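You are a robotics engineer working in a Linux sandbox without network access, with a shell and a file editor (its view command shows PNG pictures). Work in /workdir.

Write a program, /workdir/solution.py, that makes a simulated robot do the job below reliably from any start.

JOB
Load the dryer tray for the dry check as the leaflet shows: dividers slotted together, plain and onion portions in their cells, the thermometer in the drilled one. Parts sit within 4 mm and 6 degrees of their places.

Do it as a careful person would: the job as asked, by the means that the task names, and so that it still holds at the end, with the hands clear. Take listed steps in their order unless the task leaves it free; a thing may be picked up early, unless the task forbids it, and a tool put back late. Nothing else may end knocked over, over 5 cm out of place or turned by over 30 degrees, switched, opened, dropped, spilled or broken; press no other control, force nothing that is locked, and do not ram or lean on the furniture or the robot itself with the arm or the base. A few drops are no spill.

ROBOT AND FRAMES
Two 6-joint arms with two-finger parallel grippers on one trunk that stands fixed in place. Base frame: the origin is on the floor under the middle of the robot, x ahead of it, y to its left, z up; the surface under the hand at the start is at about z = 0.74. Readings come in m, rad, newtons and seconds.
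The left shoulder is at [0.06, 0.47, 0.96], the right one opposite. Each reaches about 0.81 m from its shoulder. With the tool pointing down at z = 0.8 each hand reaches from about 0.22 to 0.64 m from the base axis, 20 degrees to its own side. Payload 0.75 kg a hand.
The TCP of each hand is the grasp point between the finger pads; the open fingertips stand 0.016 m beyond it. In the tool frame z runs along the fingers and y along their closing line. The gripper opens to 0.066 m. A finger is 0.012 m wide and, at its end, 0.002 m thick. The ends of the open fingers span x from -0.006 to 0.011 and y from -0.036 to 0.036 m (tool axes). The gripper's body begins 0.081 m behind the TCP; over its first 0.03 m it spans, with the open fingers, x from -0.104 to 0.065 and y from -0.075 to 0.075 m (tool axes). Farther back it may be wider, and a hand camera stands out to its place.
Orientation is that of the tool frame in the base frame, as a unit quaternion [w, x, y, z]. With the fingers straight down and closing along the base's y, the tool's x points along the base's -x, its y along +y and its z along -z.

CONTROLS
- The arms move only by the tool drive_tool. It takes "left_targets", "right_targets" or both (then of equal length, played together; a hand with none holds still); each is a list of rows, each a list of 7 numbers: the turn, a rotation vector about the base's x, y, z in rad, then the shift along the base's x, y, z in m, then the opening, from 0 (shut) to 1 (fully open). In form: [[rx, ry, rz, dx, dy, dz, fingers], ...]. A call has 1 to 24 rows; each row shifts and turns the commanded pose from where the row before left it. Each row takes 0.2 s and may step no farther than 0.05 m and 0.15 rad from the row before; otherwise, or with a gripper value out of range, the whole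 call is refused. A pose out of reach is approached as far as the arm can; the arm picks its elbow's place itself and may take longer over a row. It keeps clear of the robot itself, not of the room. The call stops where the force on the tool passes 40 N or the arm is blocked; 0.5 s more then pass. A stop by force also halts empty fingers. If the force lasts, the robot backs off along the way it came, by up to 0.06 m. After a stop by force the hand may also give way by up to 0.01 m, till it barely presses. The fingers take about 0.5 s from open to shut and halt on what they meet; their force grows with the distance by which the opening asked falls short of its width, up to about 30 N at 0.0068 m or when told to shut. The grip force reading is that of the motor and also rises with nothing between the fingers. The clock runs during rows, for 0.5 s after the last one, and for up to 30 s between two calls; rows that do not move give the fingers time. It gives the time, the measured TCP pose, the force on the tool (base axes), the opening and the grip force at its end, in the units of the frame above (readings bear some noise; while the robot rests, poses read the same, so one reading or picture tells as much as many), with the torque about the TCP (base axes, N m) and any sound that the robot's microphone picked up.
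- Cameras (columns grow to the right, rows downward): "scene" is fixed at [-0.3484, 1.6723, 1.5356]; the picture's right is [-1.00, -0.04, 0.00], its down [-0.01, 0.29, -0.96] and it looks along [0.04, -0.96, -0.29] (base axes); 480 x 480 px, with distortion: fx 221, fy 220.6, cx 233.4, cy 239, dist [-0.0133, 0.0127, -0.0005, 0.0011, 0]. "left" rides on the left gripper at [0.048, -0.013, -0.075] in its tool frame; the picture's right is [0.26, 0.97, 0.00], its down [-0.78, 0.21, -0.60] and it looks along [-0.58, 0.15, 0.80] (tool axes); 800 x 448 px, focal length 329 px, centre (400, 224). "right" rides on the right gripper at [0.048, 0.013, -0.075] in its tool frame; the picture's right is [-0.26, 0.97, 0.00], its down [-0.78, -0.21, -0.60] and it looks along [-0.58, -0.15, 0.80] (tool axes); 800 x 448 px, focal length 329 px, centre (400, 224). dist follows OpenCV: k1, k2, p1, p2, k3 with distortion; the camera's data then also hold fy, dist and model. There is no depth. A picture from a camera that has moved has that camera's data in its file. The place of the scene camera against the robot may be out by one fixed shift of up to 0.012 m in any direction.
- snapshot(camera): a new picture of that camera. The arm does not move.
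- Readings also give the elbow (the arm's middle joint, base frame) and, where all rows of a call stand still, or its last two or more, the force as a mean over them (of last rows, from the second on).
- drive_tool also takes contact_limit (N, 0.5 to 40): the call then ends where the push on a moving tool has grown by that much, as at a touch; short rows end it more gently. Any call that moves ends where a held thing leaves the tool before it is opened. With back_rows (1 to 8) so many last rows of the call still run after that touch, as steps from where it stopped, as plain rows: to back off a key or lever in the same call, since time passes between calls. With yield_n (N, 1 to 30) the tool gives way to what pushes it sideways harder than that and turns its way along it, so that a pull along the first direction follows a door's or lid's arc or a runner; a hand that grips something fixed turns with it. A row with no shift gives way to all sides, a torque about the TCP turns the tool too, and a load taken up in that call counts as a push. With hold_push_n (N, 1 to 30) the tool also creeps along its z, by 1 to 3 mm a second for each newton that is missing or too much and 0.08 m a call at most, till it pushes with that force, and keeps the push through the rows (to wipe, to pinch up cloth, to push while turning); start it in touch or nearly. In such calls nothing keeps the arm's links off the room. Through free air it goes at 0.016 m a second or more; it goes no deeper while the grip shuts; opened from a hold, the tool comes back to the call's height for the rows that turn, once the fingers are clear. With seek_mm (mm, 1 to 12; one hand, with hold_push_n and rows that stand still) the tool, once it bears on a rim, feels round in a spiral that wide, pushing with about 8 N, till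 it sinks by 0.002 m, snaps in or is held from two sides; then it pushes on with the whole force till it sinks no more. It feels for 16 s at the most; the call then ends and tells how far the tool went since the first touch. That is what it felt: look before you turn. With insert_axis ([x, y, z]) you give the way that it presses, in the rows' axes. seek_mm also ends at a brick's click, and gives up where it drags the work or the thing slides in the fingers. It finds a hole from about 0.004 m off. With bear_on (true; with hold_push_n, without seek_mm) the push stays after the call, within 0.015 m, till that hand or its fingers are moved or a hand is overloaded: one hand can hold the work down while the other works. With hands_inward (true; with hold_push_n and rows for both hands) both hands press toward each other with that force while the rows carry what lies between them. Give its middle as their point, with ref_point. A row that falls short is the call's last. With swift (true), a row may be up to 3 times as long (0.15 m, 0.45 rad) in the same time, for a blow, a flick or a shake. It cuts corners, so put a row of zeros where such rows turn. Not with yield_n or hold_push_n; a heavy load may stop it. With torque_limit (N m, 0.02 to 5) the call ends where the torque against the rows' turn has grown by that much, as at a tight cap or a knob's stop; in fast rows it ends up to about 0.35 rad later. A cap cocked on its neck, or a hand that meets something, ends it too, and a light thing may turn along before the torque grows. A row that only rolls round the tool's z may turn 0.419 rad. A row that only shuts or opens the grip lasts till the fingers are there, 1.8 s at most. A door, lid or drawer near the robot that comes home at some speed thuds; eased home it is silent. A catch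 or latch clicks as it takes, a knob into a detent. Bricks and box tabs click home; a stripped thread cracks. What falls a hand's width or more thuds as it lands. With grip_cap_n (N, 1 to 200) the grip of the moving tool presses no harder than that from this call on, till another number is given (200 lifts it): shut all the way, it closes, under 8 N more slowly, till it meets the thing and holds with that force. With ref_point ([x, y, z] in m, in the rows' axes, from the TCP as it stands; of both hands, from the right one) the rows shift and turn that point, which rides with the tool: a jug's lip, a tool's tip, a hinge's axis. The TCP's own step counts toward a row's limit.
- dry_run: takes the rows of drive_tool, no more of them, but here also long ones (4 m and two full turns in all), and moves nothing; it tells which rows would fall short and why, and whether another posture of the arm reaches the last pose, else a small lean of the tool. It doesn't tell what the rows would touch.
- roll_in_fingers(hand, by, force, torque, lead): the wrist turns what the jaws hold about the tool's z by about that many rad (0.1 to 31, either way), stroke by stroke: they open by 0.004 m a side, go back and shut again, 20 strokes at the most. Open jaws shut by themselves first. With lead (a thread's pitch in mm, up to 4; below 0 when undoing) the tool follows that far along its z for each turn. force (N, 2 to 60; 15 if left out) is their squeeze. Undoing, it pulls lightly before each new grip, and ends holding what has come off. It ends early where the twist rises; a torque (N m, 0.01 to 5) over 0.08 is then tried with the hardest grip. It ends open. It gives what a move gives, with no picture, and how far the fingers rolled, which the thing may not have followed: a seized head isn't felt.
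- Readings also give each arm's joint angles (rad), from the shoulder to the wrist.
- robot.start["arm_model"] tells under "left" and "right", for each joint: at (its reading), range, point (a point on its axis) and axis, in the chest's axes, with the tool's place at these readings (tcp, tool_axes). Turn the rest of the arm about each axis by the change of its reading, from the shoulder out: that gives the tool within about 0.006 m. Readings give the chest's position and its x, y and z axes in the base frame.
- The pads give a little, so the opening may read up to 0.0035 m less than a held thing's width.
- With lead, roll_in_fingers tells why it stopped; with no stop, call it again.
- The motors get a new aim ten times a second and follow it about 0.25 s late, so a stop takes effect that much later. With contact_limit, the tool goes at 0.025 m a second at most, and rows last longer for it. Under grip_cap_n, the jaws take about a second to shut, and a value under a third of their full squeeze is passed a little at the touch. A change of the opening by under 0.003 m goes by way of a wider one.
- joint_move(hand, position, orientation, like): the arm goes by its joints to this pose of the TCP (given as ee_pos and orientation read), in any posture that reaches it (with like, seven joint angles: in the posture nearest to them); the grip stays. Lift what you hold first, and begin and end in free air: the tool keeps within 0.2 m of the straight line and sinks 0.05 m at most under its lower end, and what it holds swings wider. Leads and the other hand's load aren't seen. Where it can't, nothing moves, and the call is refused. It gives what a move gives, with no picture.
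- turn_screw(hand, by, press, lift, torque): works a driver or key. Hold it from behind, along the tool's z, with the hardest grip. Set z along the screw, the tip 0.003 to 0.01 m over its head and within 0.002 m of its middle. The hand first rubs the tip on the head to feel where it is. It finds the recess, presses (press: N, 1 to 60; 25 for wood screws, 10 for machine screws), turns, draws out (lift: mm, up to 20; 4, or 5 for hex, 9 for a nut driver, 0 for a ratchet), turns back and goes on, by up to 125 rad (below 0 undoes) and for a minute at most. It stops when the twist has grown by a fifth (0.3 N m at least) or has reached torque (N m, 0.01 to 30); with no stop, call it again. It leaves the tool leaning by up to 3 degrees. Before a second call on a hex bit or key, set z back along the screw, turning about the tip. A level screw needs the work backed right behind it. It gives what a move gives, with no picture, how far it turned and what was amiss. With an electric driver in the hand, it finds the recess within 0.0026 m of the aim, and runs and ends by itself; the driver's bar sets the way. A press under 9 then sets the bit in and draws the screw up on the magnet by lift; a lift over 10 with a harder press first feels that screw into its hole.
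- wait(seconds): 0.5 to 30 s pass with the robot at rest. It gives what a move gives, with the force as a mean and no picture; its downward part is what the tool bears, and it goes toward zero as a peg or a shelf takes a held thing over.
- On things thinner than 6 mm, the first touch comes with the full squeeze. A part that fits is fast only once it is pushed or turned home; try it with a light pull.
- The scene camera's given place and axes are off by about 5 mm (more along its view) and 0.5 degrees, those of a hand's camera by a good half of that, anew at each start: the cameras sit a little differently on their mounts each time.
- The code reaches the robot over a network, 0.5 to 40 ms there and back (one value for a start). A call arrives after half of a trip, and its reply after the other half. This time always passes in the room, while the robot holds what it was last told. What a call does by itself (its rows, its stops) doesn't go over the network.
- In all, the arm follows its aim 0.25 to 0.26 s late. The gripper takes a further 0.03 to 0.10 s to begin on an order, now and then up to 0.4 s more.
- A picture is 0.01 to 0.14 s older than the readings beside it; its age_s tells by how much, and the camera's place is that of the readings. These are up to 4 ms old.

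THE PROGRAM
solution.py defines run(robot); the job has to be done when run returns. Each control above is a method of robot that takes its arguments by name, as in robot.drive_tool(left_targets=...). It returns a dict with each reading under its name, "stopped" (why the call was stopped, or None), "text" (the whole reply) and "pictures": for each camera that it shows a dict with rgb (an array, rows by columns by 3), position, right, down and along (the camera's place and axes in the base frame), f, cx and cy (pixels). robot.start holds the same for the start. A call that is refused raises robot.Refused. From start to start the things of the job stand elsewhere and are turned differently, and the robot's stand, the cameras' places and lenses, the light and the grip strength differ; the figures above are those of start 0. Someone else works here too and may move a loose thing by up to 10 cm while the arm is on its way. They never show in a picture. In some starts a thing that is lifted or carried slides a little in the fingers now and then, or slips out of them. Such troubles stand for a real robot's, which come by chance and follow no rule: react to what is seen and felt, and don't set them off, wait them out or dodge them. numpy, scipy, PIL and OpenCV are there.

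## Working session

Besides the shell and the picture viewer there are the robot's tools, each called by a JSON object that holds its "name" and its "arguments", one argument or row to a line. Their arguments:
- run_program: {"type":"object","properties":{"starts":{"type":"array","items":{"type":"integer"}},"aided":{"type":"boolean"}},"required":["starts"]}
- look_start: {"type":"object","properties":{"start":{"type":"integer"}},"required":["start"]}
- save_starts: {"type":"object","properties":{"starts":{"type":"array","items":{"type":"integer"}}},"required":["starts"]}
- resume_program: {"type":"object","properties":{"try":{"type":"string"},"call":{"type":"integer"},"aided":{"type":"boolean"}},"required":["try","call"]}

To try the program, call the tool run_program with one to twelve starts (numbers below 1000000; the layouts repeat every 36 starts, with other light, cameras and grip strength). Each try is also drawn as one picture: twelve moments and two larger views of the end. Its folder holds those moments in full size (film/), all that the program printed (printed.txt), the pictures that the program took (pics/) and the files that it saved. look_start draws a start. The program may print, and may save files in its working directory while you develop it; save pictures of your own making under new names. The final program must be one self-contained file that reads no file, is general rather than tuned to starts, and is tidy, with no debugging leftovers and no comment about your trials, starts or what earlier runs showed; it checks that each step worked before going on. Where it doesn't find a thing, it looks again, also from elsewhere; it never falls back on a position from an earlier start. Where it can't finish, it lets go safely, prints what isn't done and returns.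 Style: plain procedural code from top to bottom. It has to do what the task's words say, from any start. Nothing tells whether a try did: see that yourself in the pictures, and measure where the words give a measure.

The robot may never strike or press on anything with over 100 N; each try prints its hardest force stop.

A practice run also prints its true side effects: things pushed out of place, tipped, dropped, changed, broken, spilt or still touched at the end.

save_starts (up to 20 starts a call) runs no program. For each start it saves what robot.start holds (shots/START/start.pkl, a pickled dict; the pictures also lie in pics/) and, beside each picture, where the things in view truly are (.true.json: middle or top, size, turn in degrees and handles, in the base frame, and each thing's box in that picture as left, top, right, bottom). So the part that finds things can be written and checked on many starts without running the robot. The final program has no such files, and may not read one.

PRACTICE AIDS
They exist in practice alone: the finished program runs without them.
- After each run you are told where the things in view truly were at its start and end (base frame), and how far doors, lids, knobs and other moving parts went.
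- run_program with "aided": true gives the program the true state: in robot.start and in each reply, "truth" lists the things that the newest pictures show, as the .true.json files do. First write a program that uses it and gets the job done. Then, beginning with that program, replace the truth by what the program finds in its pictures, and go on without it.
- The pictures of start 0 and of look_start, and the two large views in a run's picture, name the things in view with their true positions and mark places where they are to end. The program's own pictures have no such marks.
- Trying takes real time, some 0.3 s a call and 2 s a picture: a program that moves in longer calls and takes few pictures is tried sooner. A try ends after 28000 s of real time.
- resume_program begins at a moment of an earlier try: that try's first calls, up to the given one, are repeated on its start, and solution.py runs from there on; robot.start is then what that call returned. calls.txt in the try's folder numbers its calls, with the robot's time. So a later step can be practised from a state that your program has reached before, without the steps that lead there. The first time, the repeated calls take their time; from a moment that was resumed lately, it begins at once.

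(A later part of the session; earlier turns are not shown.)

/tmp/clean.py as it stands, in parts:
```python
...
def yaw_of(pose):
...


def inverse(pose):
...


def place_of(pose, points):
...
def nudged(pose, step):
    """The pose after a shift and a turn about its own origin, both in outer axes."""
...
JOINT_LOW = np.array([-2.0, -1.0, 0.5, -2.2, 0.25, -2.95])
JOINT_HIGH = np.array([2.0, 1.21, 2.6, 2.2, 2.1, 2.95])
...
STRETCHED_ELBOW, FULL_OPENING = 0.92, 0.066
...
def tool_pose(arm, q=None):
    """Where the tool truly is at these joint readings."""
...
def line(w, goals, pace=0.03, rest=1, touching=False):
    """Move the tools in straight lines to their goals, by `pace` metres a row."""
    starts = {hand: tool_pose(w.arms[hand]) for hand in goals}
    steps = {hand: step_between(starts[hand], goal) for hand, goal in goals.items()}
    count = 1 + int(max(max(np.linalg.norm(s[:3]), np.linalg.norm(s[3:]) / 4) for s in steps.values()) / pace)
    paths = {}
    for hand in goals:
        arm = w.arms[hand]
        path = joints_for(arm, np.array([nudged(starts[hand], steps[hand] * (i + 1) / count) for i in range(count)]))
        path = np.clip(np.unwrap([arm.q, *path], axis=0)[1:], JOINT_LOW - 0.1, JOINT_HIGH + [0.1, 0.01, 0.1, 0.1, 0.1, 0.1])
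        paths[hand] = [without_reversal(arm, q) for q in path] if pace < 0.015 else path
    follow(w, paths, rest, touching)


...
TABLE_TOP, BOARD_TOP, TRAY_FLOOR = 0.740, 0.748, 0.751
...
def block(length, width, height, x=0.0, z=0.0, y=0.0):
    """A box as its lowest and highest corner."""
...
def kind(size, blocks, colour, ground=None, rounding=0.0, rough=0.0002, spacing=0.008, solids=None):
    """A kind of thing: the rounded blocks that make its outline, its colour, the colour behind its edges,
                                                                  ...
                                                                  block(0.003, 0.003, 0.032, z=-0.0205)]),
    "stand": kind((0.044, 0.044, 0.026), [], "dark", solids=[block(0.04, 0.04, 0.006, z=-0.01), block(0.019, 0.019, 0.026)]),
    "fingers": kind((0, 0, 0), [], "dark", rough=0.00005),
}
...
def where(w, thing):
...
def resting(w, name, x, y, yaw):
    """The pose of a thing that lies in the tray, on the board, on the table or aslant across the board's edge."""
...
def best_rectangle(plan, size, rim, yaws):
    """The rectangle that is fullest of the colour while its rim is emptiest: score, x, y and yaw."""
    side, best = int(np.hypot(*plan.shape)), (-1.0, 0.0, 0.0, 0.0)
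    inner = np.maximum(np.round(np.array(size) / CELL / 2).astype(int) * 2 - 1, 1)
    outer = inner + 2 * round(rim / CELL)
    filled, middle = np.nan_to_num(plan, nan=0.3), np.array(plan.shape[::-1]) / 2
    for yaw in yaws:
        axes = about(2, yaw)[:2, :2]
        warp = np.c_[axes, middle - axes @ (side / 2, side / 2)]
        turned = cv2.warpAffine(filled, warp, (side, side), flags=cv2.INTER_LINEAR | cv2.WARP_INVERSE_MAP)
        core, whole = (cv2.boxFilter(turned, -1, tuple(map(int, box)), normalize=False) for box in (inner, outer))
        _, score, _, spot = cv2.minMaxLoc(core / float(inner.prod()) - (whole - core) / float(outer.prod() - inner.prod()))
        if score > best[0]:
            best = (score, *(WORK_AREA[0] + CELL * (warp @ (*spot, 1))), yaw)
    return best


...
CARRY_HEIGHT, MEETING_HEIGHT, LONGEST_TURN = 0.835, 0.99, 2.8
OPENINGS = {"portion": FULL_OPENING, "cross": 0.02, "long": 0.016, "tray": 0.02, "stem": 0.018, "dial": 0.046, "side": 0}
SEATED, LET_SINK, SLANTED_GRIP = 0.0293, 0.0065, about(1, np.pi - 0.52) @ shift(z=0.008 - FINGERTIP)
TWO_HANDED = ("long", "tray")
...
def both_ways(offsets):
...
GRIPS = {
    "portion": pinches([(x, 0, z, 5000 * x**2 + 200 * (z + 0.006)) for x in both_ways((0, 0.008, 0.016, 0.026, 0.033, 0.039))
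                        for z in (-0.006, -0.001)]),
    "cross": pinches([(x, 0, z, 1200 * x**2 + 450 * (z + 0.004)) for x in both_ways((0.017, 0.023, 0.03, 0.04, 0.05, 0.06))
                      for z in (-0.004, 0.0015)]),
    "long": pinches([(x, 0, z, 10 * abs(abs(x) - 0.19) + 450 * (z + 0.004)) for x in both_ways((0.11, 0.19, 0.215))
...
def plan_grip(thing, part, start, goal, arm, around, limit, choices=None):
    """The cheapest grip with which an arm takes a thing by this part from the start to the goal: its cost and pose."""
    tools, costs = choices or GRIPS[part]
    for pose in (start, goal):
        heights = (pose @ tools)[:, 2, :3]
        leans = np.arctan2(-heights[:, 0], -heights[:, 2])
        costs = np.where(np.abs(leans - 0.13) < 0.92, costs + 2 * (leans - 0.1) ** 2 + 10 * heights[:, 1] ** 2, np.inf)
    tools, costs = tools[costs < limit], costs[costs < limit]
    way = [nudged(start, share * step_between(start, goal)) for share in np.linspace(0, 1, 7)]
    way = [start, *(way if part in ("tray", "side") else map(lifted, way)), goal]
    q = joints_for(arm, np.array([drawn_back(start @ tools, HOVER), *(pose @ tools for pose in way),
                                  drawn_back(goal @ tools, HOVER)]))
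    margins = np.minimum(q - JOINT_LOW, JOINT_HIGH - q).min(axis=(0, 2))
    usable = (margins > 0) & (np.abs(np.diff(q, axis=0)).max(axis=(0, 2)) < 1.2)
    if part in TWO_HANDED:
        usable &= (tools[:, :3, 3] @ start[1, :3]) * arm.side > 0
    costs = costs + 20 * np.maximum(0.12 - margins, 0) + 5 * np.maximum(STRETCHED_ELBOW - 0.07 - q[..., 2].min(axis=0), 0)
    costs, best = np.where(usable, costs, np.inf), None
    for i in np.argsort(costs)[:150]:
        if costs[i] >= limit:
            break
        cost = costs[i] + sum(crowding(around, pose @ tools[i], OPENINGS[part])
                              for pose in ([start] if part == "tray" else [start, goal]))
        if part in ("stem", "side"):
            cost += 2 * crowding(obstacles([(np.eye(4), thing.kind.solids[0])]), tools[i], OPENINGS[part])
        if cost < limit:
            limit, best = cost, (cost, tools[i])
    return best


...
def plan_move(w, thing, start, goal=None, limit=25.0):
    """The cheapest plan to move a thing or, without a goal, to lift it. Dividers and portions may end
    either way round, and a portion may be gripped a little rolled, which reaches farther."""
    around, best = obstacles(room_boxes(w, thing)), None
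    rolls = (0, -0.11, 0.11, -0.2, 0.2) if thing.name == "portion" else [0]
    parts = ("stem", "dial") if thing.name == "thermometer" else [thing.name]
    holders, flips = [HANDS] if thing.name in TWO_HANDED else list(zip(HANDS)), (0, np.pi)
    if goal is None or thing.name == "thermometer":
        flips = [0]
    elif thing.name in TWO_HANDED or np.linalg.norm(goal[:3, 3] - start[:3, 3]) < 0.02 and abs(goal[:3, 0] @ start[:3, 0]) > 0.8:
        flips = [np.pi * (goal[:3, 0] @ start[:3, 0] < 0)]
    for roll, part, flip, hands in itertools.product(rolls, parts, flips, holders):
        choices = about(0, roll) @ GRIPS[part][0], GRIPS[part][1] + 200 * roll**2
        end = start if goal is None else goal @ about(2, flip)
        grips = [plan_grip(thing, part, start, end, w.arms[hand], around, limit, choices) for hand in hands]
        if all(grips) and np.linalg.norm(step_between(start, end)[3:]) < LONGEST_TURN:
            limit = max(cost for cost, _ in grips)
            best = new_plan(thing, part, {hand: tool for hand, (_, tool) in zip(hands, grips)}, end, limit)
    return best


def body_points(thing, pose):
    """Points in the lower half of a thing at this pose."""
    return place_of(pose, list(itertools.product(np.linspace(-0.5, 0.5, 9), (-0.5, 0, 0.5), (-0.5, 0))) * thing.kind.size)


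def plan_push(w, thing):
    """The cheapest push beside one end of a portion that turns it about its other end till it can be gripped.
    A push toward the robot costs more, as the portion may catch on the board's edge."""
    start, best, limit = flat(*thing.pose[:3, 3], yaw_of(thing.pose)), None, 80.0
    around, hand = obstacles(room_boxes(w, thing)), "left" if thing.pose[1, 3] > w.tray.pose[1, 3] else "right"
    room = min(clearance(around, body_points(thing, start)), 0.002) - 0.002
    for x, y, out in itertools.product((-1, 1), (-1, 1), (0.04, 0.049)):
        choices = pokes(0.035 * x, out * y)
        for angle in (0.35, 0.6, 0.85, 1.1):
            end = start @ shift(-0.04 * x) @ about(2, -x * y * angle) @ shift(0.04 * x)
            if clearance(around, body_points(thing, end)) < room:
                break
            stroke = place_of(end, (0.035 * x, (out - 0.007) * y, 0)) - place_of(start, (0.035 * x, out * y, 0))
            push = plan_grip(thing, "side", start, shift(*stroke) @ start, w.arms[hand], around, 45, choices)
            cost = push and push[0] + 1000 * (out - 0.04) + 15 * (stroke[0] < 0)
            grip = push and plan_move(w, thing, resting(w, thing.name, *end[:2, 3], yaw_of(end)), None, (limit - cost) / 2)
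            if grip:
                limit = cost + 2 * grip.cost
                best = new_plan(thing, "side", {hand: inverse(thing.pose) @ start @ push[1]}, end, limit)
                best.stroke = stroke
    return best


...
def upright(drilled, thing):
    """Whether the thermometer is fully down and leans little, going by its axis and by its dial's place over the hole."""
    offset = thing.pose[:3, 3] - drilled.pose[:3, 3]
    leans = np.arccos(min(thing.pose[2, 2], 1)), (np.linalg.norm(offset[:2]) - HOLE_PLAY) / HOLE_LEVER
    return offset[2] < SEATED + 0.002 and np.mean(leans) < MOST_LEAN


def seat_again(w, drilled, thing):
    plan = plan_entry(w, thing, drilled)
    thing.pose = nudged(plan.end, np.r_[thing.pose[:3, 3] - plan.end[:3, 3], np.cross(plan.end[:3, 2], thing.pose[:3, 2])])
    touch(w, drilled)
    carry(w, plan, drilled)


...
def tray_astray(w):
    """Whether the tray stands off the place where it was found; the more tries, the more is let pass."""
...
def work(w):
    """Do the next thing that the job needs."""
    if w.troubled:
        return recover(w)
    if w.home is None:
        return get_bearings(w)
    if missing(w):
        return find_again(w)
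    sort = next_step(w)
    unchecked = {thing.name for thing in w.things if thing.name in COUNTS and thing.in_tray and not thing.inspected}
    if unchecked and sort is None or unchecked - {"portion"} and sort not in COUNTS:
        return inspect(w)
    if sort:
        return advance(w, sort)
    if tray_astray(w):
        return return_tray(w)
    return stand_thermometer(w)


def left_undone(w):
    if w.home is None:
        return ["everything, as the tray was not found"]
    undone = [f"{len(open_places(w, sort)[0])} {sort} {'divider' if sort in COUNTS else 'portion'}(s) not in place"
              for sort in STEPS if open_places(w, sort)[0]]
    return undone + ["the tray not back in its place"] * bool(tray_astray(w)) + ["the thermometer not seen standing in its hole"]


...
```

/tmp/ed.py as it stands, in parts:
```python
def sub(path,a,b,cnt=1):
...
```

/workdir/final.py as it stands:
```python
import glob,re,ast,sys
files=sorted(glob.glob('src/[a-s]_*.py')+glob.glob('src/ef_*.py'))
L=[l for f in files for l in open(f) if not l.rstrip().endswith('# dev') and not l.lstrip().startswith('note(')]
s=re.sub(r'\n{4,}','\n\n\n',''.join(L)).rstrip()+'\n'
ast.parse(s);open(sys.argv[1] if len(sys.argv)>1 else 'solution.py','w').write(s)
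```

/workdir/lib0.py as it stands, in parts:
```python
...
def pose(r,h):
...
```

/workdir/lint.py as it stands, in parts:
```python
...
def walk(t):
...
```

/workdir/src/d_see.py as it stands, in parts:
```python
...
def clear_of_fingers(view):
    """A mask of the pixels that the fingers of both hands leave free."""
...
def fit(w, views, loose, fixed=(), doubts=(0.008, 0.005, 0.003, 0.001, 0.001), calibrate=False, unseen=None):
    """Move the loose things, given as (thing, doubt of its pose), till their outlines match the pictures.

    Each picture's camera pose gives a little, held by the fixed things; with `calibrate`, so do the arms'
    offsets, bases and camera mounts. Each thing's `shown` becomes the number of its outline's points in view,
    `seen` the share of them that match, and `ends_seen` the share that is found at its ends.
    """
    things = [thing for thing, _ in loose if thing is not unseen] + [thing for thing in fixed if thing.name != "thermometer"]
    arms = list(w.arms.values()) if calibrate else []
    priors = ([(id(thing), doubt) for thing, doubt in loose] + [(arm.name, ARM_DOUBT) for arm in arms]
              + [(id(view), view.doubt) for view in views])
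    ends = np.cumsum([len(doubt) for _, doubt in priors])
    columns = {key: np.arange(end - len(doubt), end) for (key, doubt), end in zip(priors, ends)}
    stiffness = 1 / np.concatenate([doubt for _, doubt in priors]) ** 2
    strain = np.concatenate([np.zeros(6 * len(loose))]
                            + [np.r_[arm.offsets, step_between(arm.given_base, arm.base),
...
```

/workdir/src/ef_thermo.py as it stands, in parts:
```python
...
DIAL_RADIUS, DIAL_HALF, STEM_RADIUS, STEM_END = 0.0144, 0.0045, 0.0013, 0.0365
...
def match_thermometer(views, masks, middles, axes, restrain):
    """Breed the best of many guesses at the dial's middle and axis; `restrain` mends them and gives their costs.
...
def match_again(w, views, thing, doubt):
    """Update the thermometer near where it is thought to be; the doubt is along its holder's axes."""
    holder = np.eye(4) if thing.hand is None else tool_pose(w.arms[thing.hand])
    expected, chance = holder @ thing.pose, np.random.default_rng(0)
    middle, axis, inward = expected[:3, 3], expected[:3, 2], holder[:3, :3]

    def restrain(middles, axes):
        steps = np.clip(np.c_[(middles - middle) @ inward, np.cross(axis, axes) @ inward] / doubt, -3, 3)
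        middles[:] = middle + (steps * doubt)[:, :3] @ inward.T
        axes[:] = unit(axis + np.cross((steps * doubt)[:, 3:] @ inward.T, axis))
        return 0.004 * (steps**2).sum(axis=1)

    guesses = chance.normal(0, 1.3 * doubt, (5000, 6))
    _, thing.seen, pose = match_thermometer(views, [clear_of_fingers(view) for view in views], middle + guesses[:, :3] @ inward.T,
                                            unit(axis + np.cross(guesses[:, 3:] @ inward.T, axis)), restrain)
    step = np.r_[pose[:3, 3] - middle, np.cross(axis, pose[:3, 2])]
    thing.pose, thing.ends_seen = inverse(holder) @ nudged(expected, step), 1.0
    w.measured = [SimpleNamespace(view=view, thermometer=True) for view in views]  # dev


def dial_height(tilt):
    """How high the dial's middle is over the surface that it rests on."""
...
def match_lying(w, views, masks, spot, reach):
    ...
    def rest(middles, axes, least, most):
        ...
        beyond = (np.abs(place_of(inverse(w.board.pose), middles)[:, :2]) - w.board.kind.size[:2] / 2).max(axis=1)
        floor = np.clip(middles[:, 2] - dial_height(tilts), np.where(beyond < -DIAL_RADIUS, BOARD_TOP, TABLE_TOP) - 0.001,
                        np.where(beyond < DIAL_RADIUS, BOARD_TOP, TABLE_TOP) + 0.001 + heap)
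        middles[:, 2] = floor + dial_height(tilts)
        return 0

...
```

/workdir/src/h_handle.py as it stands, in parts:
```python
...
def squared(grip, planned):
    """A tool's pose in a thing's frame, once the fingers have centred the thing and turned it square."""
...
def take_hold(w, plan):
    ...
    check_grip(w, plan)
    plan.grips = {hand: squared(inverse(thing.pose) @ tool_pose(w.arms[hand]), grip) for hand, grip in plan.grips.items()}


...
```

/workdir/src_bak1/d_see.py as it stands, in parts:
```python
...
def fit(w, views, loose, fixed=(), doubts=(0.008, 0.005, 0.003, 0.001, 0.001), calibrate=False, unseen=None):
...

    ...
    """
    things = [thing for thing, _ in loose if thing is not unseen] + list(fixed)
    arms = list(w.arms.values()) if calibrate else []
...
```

```bash
cd /workdir && PYTHONPATH=. python - <<'E'
from ed import *
sub('b_arm.py','''        path = np.clip(np.unwrap([arm.q, *path], axis=0)[1:], JOINT_LOW - 0.1, JOINT_HIGH + [0.1, 0.01, 0.1, 0.1, 0.1, 0.1])''',
'''        path = np.unwrap([arm.q, *path], axis=0)[1:]
        path = np.clip(path, JOINT_LOW - 0.1, JOINT_HIGH + [0.1, 0.01, 0.1, 0.1, 0.1, 0.1])''')
sub('c_things.py','''[], "dark", solids=[block(0.04, 0.04, 0.006, z=-0.01), block(0.019, 0.019, 0.026)]),''','''[], "dark", solids=[block(0.04, 0.04, 0.006, z=-0.01),
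                                                             block(0.019, 0.019, 0.026)]),''')
sub('d_see.py','''    things = [thing for thing, _ in loose if thing is not unseen] + [thing for thing in fixed if thing.name != "thermometer"]''',
'''    things = [thing for thing, _ in loose if thing is not unseen] + list(fixed)''')
sub('d_see.py','''    offsets, bases and camera mounts. Each thing's `shown` becomes the number of its outline's points in view,
    `seen` the share of them that match, and `ends_seen` the share that is found at its ends.''','''    offsets, bases and camera mounts. An `unseen` tray goes by its contents alone. Each thing's `shown` becomes
    the number of its outline's points in view, `seen` the share of them that match, and `ends_seen` the share
    that is found at its ends.''')
sub('e_find.py','''        _, score, _, spot = cv2.minMaxLoc(core / float(inner.prod()) - (whole - core) / float(outer.prod() - inner.prod()))''',
'''        scores = core / float(inner.prod()) - (whole - core) / float(outer.prod() - inner.prod())
        _, score, _, spot = cv2.minMaxLoc(scores)''')
sub('f_plan.py','''"tray": 0.02, "stem": 0.018, "dial": 0.046, "side": 0}''','''"tray": 0.02,
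            "stem": 0.018, "dial": 0.046, "side": 0}''')
sub('f_plan.py','''200 * (z + 0.006)) for x in both_ways((0, 0.008, 0.016, 0.026, 0.033, 0.039))
                        for z in (-0.006, -0.001)]),''','''200 * (z + 0.006))
                        for x in both_ways((0, 0.008, 0.016, 0.026, 0.033, 0.039)) for z in (-0.006, -0.001)]),''')
sub('f_plan.py','''450 * (z + 0.004)) for x in both_ways((0.017, 0.023, 0.03, 0.04, 0.05, 0.06))
                      for z in (-0.004, 0.0015)]),''','''450 * (z + 0.004))
                      for x in both_ways((0.017, 0.023, 0.03, 0.04, 0.05, 0.06)) for z in (-0.004, 0.0015)]),''')
sub('f_plan.py','''    costs = costs + 20 * np.maximum(0.12 - margins, 0) + 5 * np.maximum(STRETCHED_ELBOW - 0.07 - q[..., 2].min(axis=0), 0)''',
'''    stretch = np.maximum(STRETCHED_ELBOW - 0.07 - q[..., 2].min(axis=0), 0)
    costs = costs + 20 * np.maximum(0.12 - margins, 0) + 5 * stretch''')
sub('f_plan.py','''    elif thing.name in TWO_HANDED or np.linalg.norm(goal[:3, 3] - start[:3, 3]) < 0.02 and abs(goal[:3, 0] @ start[:3, 0]) > 0.8:''',
'''    elif thing.name in TWO_HANDED or (np.linalg.norm(goal[:3, 3] - start[:3, 3]) < 0.02
                                      and abs(goal[:3, 0] @ start[:3, 0]) > 0.8):''')
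sub('f_plan.py','''    return place_of(pose, list(itertools.product(np.linspace(-0.5, 0.5, 9), (-0.5, 0, 0.5), (-0.5, 0))) * thing.kind.size)''',
'''    shares = list(itertools.product(np.linspace(-0.5, 0.5, 9), (-0.5, 0, 0.5), (-0.5, 0)))
    return place_of(pose, shares * thing.kind.size)''')
sub('f_plan.py','''            grip = push and plan_move(w, thing, resting(w, thing.name, *end[:2, 3], yaw_of(end)), None, (limit - cost) / 2)''',
'''            lying = resting(w, thing.name, *end[:2, 3], yaw_of(end))
            grip = push and plan_move(w, thing, lying, None, (limit - cost) / 2)''')
sub('h_handle.py','''    plan.grips = {hand: squared(inverse(thing.pose) @ tool_pose(w.arms[hand]), grip) for hand, grip in plan.grips.items()}''',
'''    plan.grips = {hand: squared(inverse(thing.pose) @ tool_pose(w.arms[hand]), grip)
                  for hand, grip in plan.grips.items()}''')
sub('k_job.py','''"""Whether the thermometer is fully down and leans little, going by its axis and by its dial's place over the hole."""''','''"""Whether the thermometer is fully down and leans little, going by its axis and by its dial's place."""''')
sub('k_job.py','''    thing.pose = nudged(plan.end, np.r_[thing.pose[:3, 3] - plan.end[:3, 3], np.cross(plan.end[:3, 2], thing.pose[:3, 2])])''',
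'''    lean = np.cross(plan.end[:3, 2], thing.pose[:3, 2])
    thing.pose = nudged(plan.end, np.r_[thing.pose[:3, 3] - plan.end[:3, 3], lean])''')
sub('m_run.py','''    return undone + ["the tray not back in its place"] * bool(tray_astray(w)) + ["the thermometer not seen standing in its hole"]''',
'''    if tray_astray(w):
        undone.append("the tray not back in its place")
    return undone + ["the thermometer not seen standing upright in its hole"]''')
sub('ef_thermo.py','''    guesses = chance.normal(0, 1.3 * doubt, (5000, 6))
    _, thing.seen, pose = match_thermometer(views, [clear_of_fingers(view) for view in views], middle + guesses[:, :3] @ inward.T,''',
'''    guesses, masks = chance.normal(0, 1.3 * doubt, (5000, 6)), [clear_of_fingers(view) for view in views]
    _, thing.seen, pose = match_thermometer(views, masks, middle + guesses[:, :3] @ inward.T,''')
sub('ef_thermo.py','''        floor = np.clip(middles[:, 2] - dial_height(tilts), np.where(beyond < -DIAL_RADIUS, BOARD_TOP, TABLE_TOP) - 0.001,''',
'''        floor = np.clip(middles[:, 2] - dial_height(tilts),
                        np.where(beyond < -DIAL_RADIUS, BOARD_TOP, TABLE_TOP) - 0.001,''')
E
grep -n " fit(w" src/[a-s]_*.py src/ef*.py | cut -c1-170
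cat > unused.py <<'E'
import ast,sys
t=ast.parse(open(sys.argv[1]).read())
for f in ast.walk(t):
    if isinstance(f,ast.FunctionDef):
        st={n.id for n in ast.walk(f) if isinstance(n,ast.Name) and isinstance(n.ctx,ast.Store)}|{a.arg for a in f.args.args}
        ld={n.id for n in ast.walk(f) if isinstance(n,ast.Name) and isinstance(n.ctx,ast.Load)}
        if st-ld-{'_'}: print(f.name,st-ld)
E
python final.py /tmp/clean.py; python unused.py /tmp/clean.py; python lint.py /tmp/clean.py | grep -E "UNDEF|globals"; awk 'length>120' /tmp/clean.py
```

```text
src/d_see.py:215:def fit(w, views, loose, fixed=(), doubts=(0.008, 0.005, 0.003, 0.001, 0.001), calibrate=False, unseen=None):
src/e_find.py:113:    fit(w, views, [], fingers, (0.005, 0.003, 0.001), calibrate=True)
src/e_find.py:116:    fit(w, views, [(w.board, LYING)], fingers, (0.04, 0.03, 0.02, 0.01, 0.005), calibrate=True)
src/e_find.py:119:    fit(w, views, [(thing, LYING) for thing in w.things], fingers, (0.015, 0.008, 0.004), calibrate=True)
src/e_find.py:123:        fit(w, views, [(thing, LYING) for thing in w.things], fingers, doubts, calibrate=True)
src/g_look.py:88:        fit(w, views, [(thing, doubt)], contents, doubts)
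src/g_look.py:92:        fit(w, views, [(thing, doubt)], doubts=doubts)
src/g_look.py:94:        fit(w, views, [(thing, doubt), (w.tray, KNOWN if thing.name == "portion" else SLID)], contents, doubts,
src/g_look.py:170:    fit(w, views, [(w.tray, SLID)] + [(thing, STILL) for thing in near],
unused globals ['run']
```

```bash
cd /workdir && python final.py && cp solution.py clean_v1.py && grep -n -i -E "note\(|# dev|RESUME|pickle|truth" solution.py
```

```text
(no output)
```

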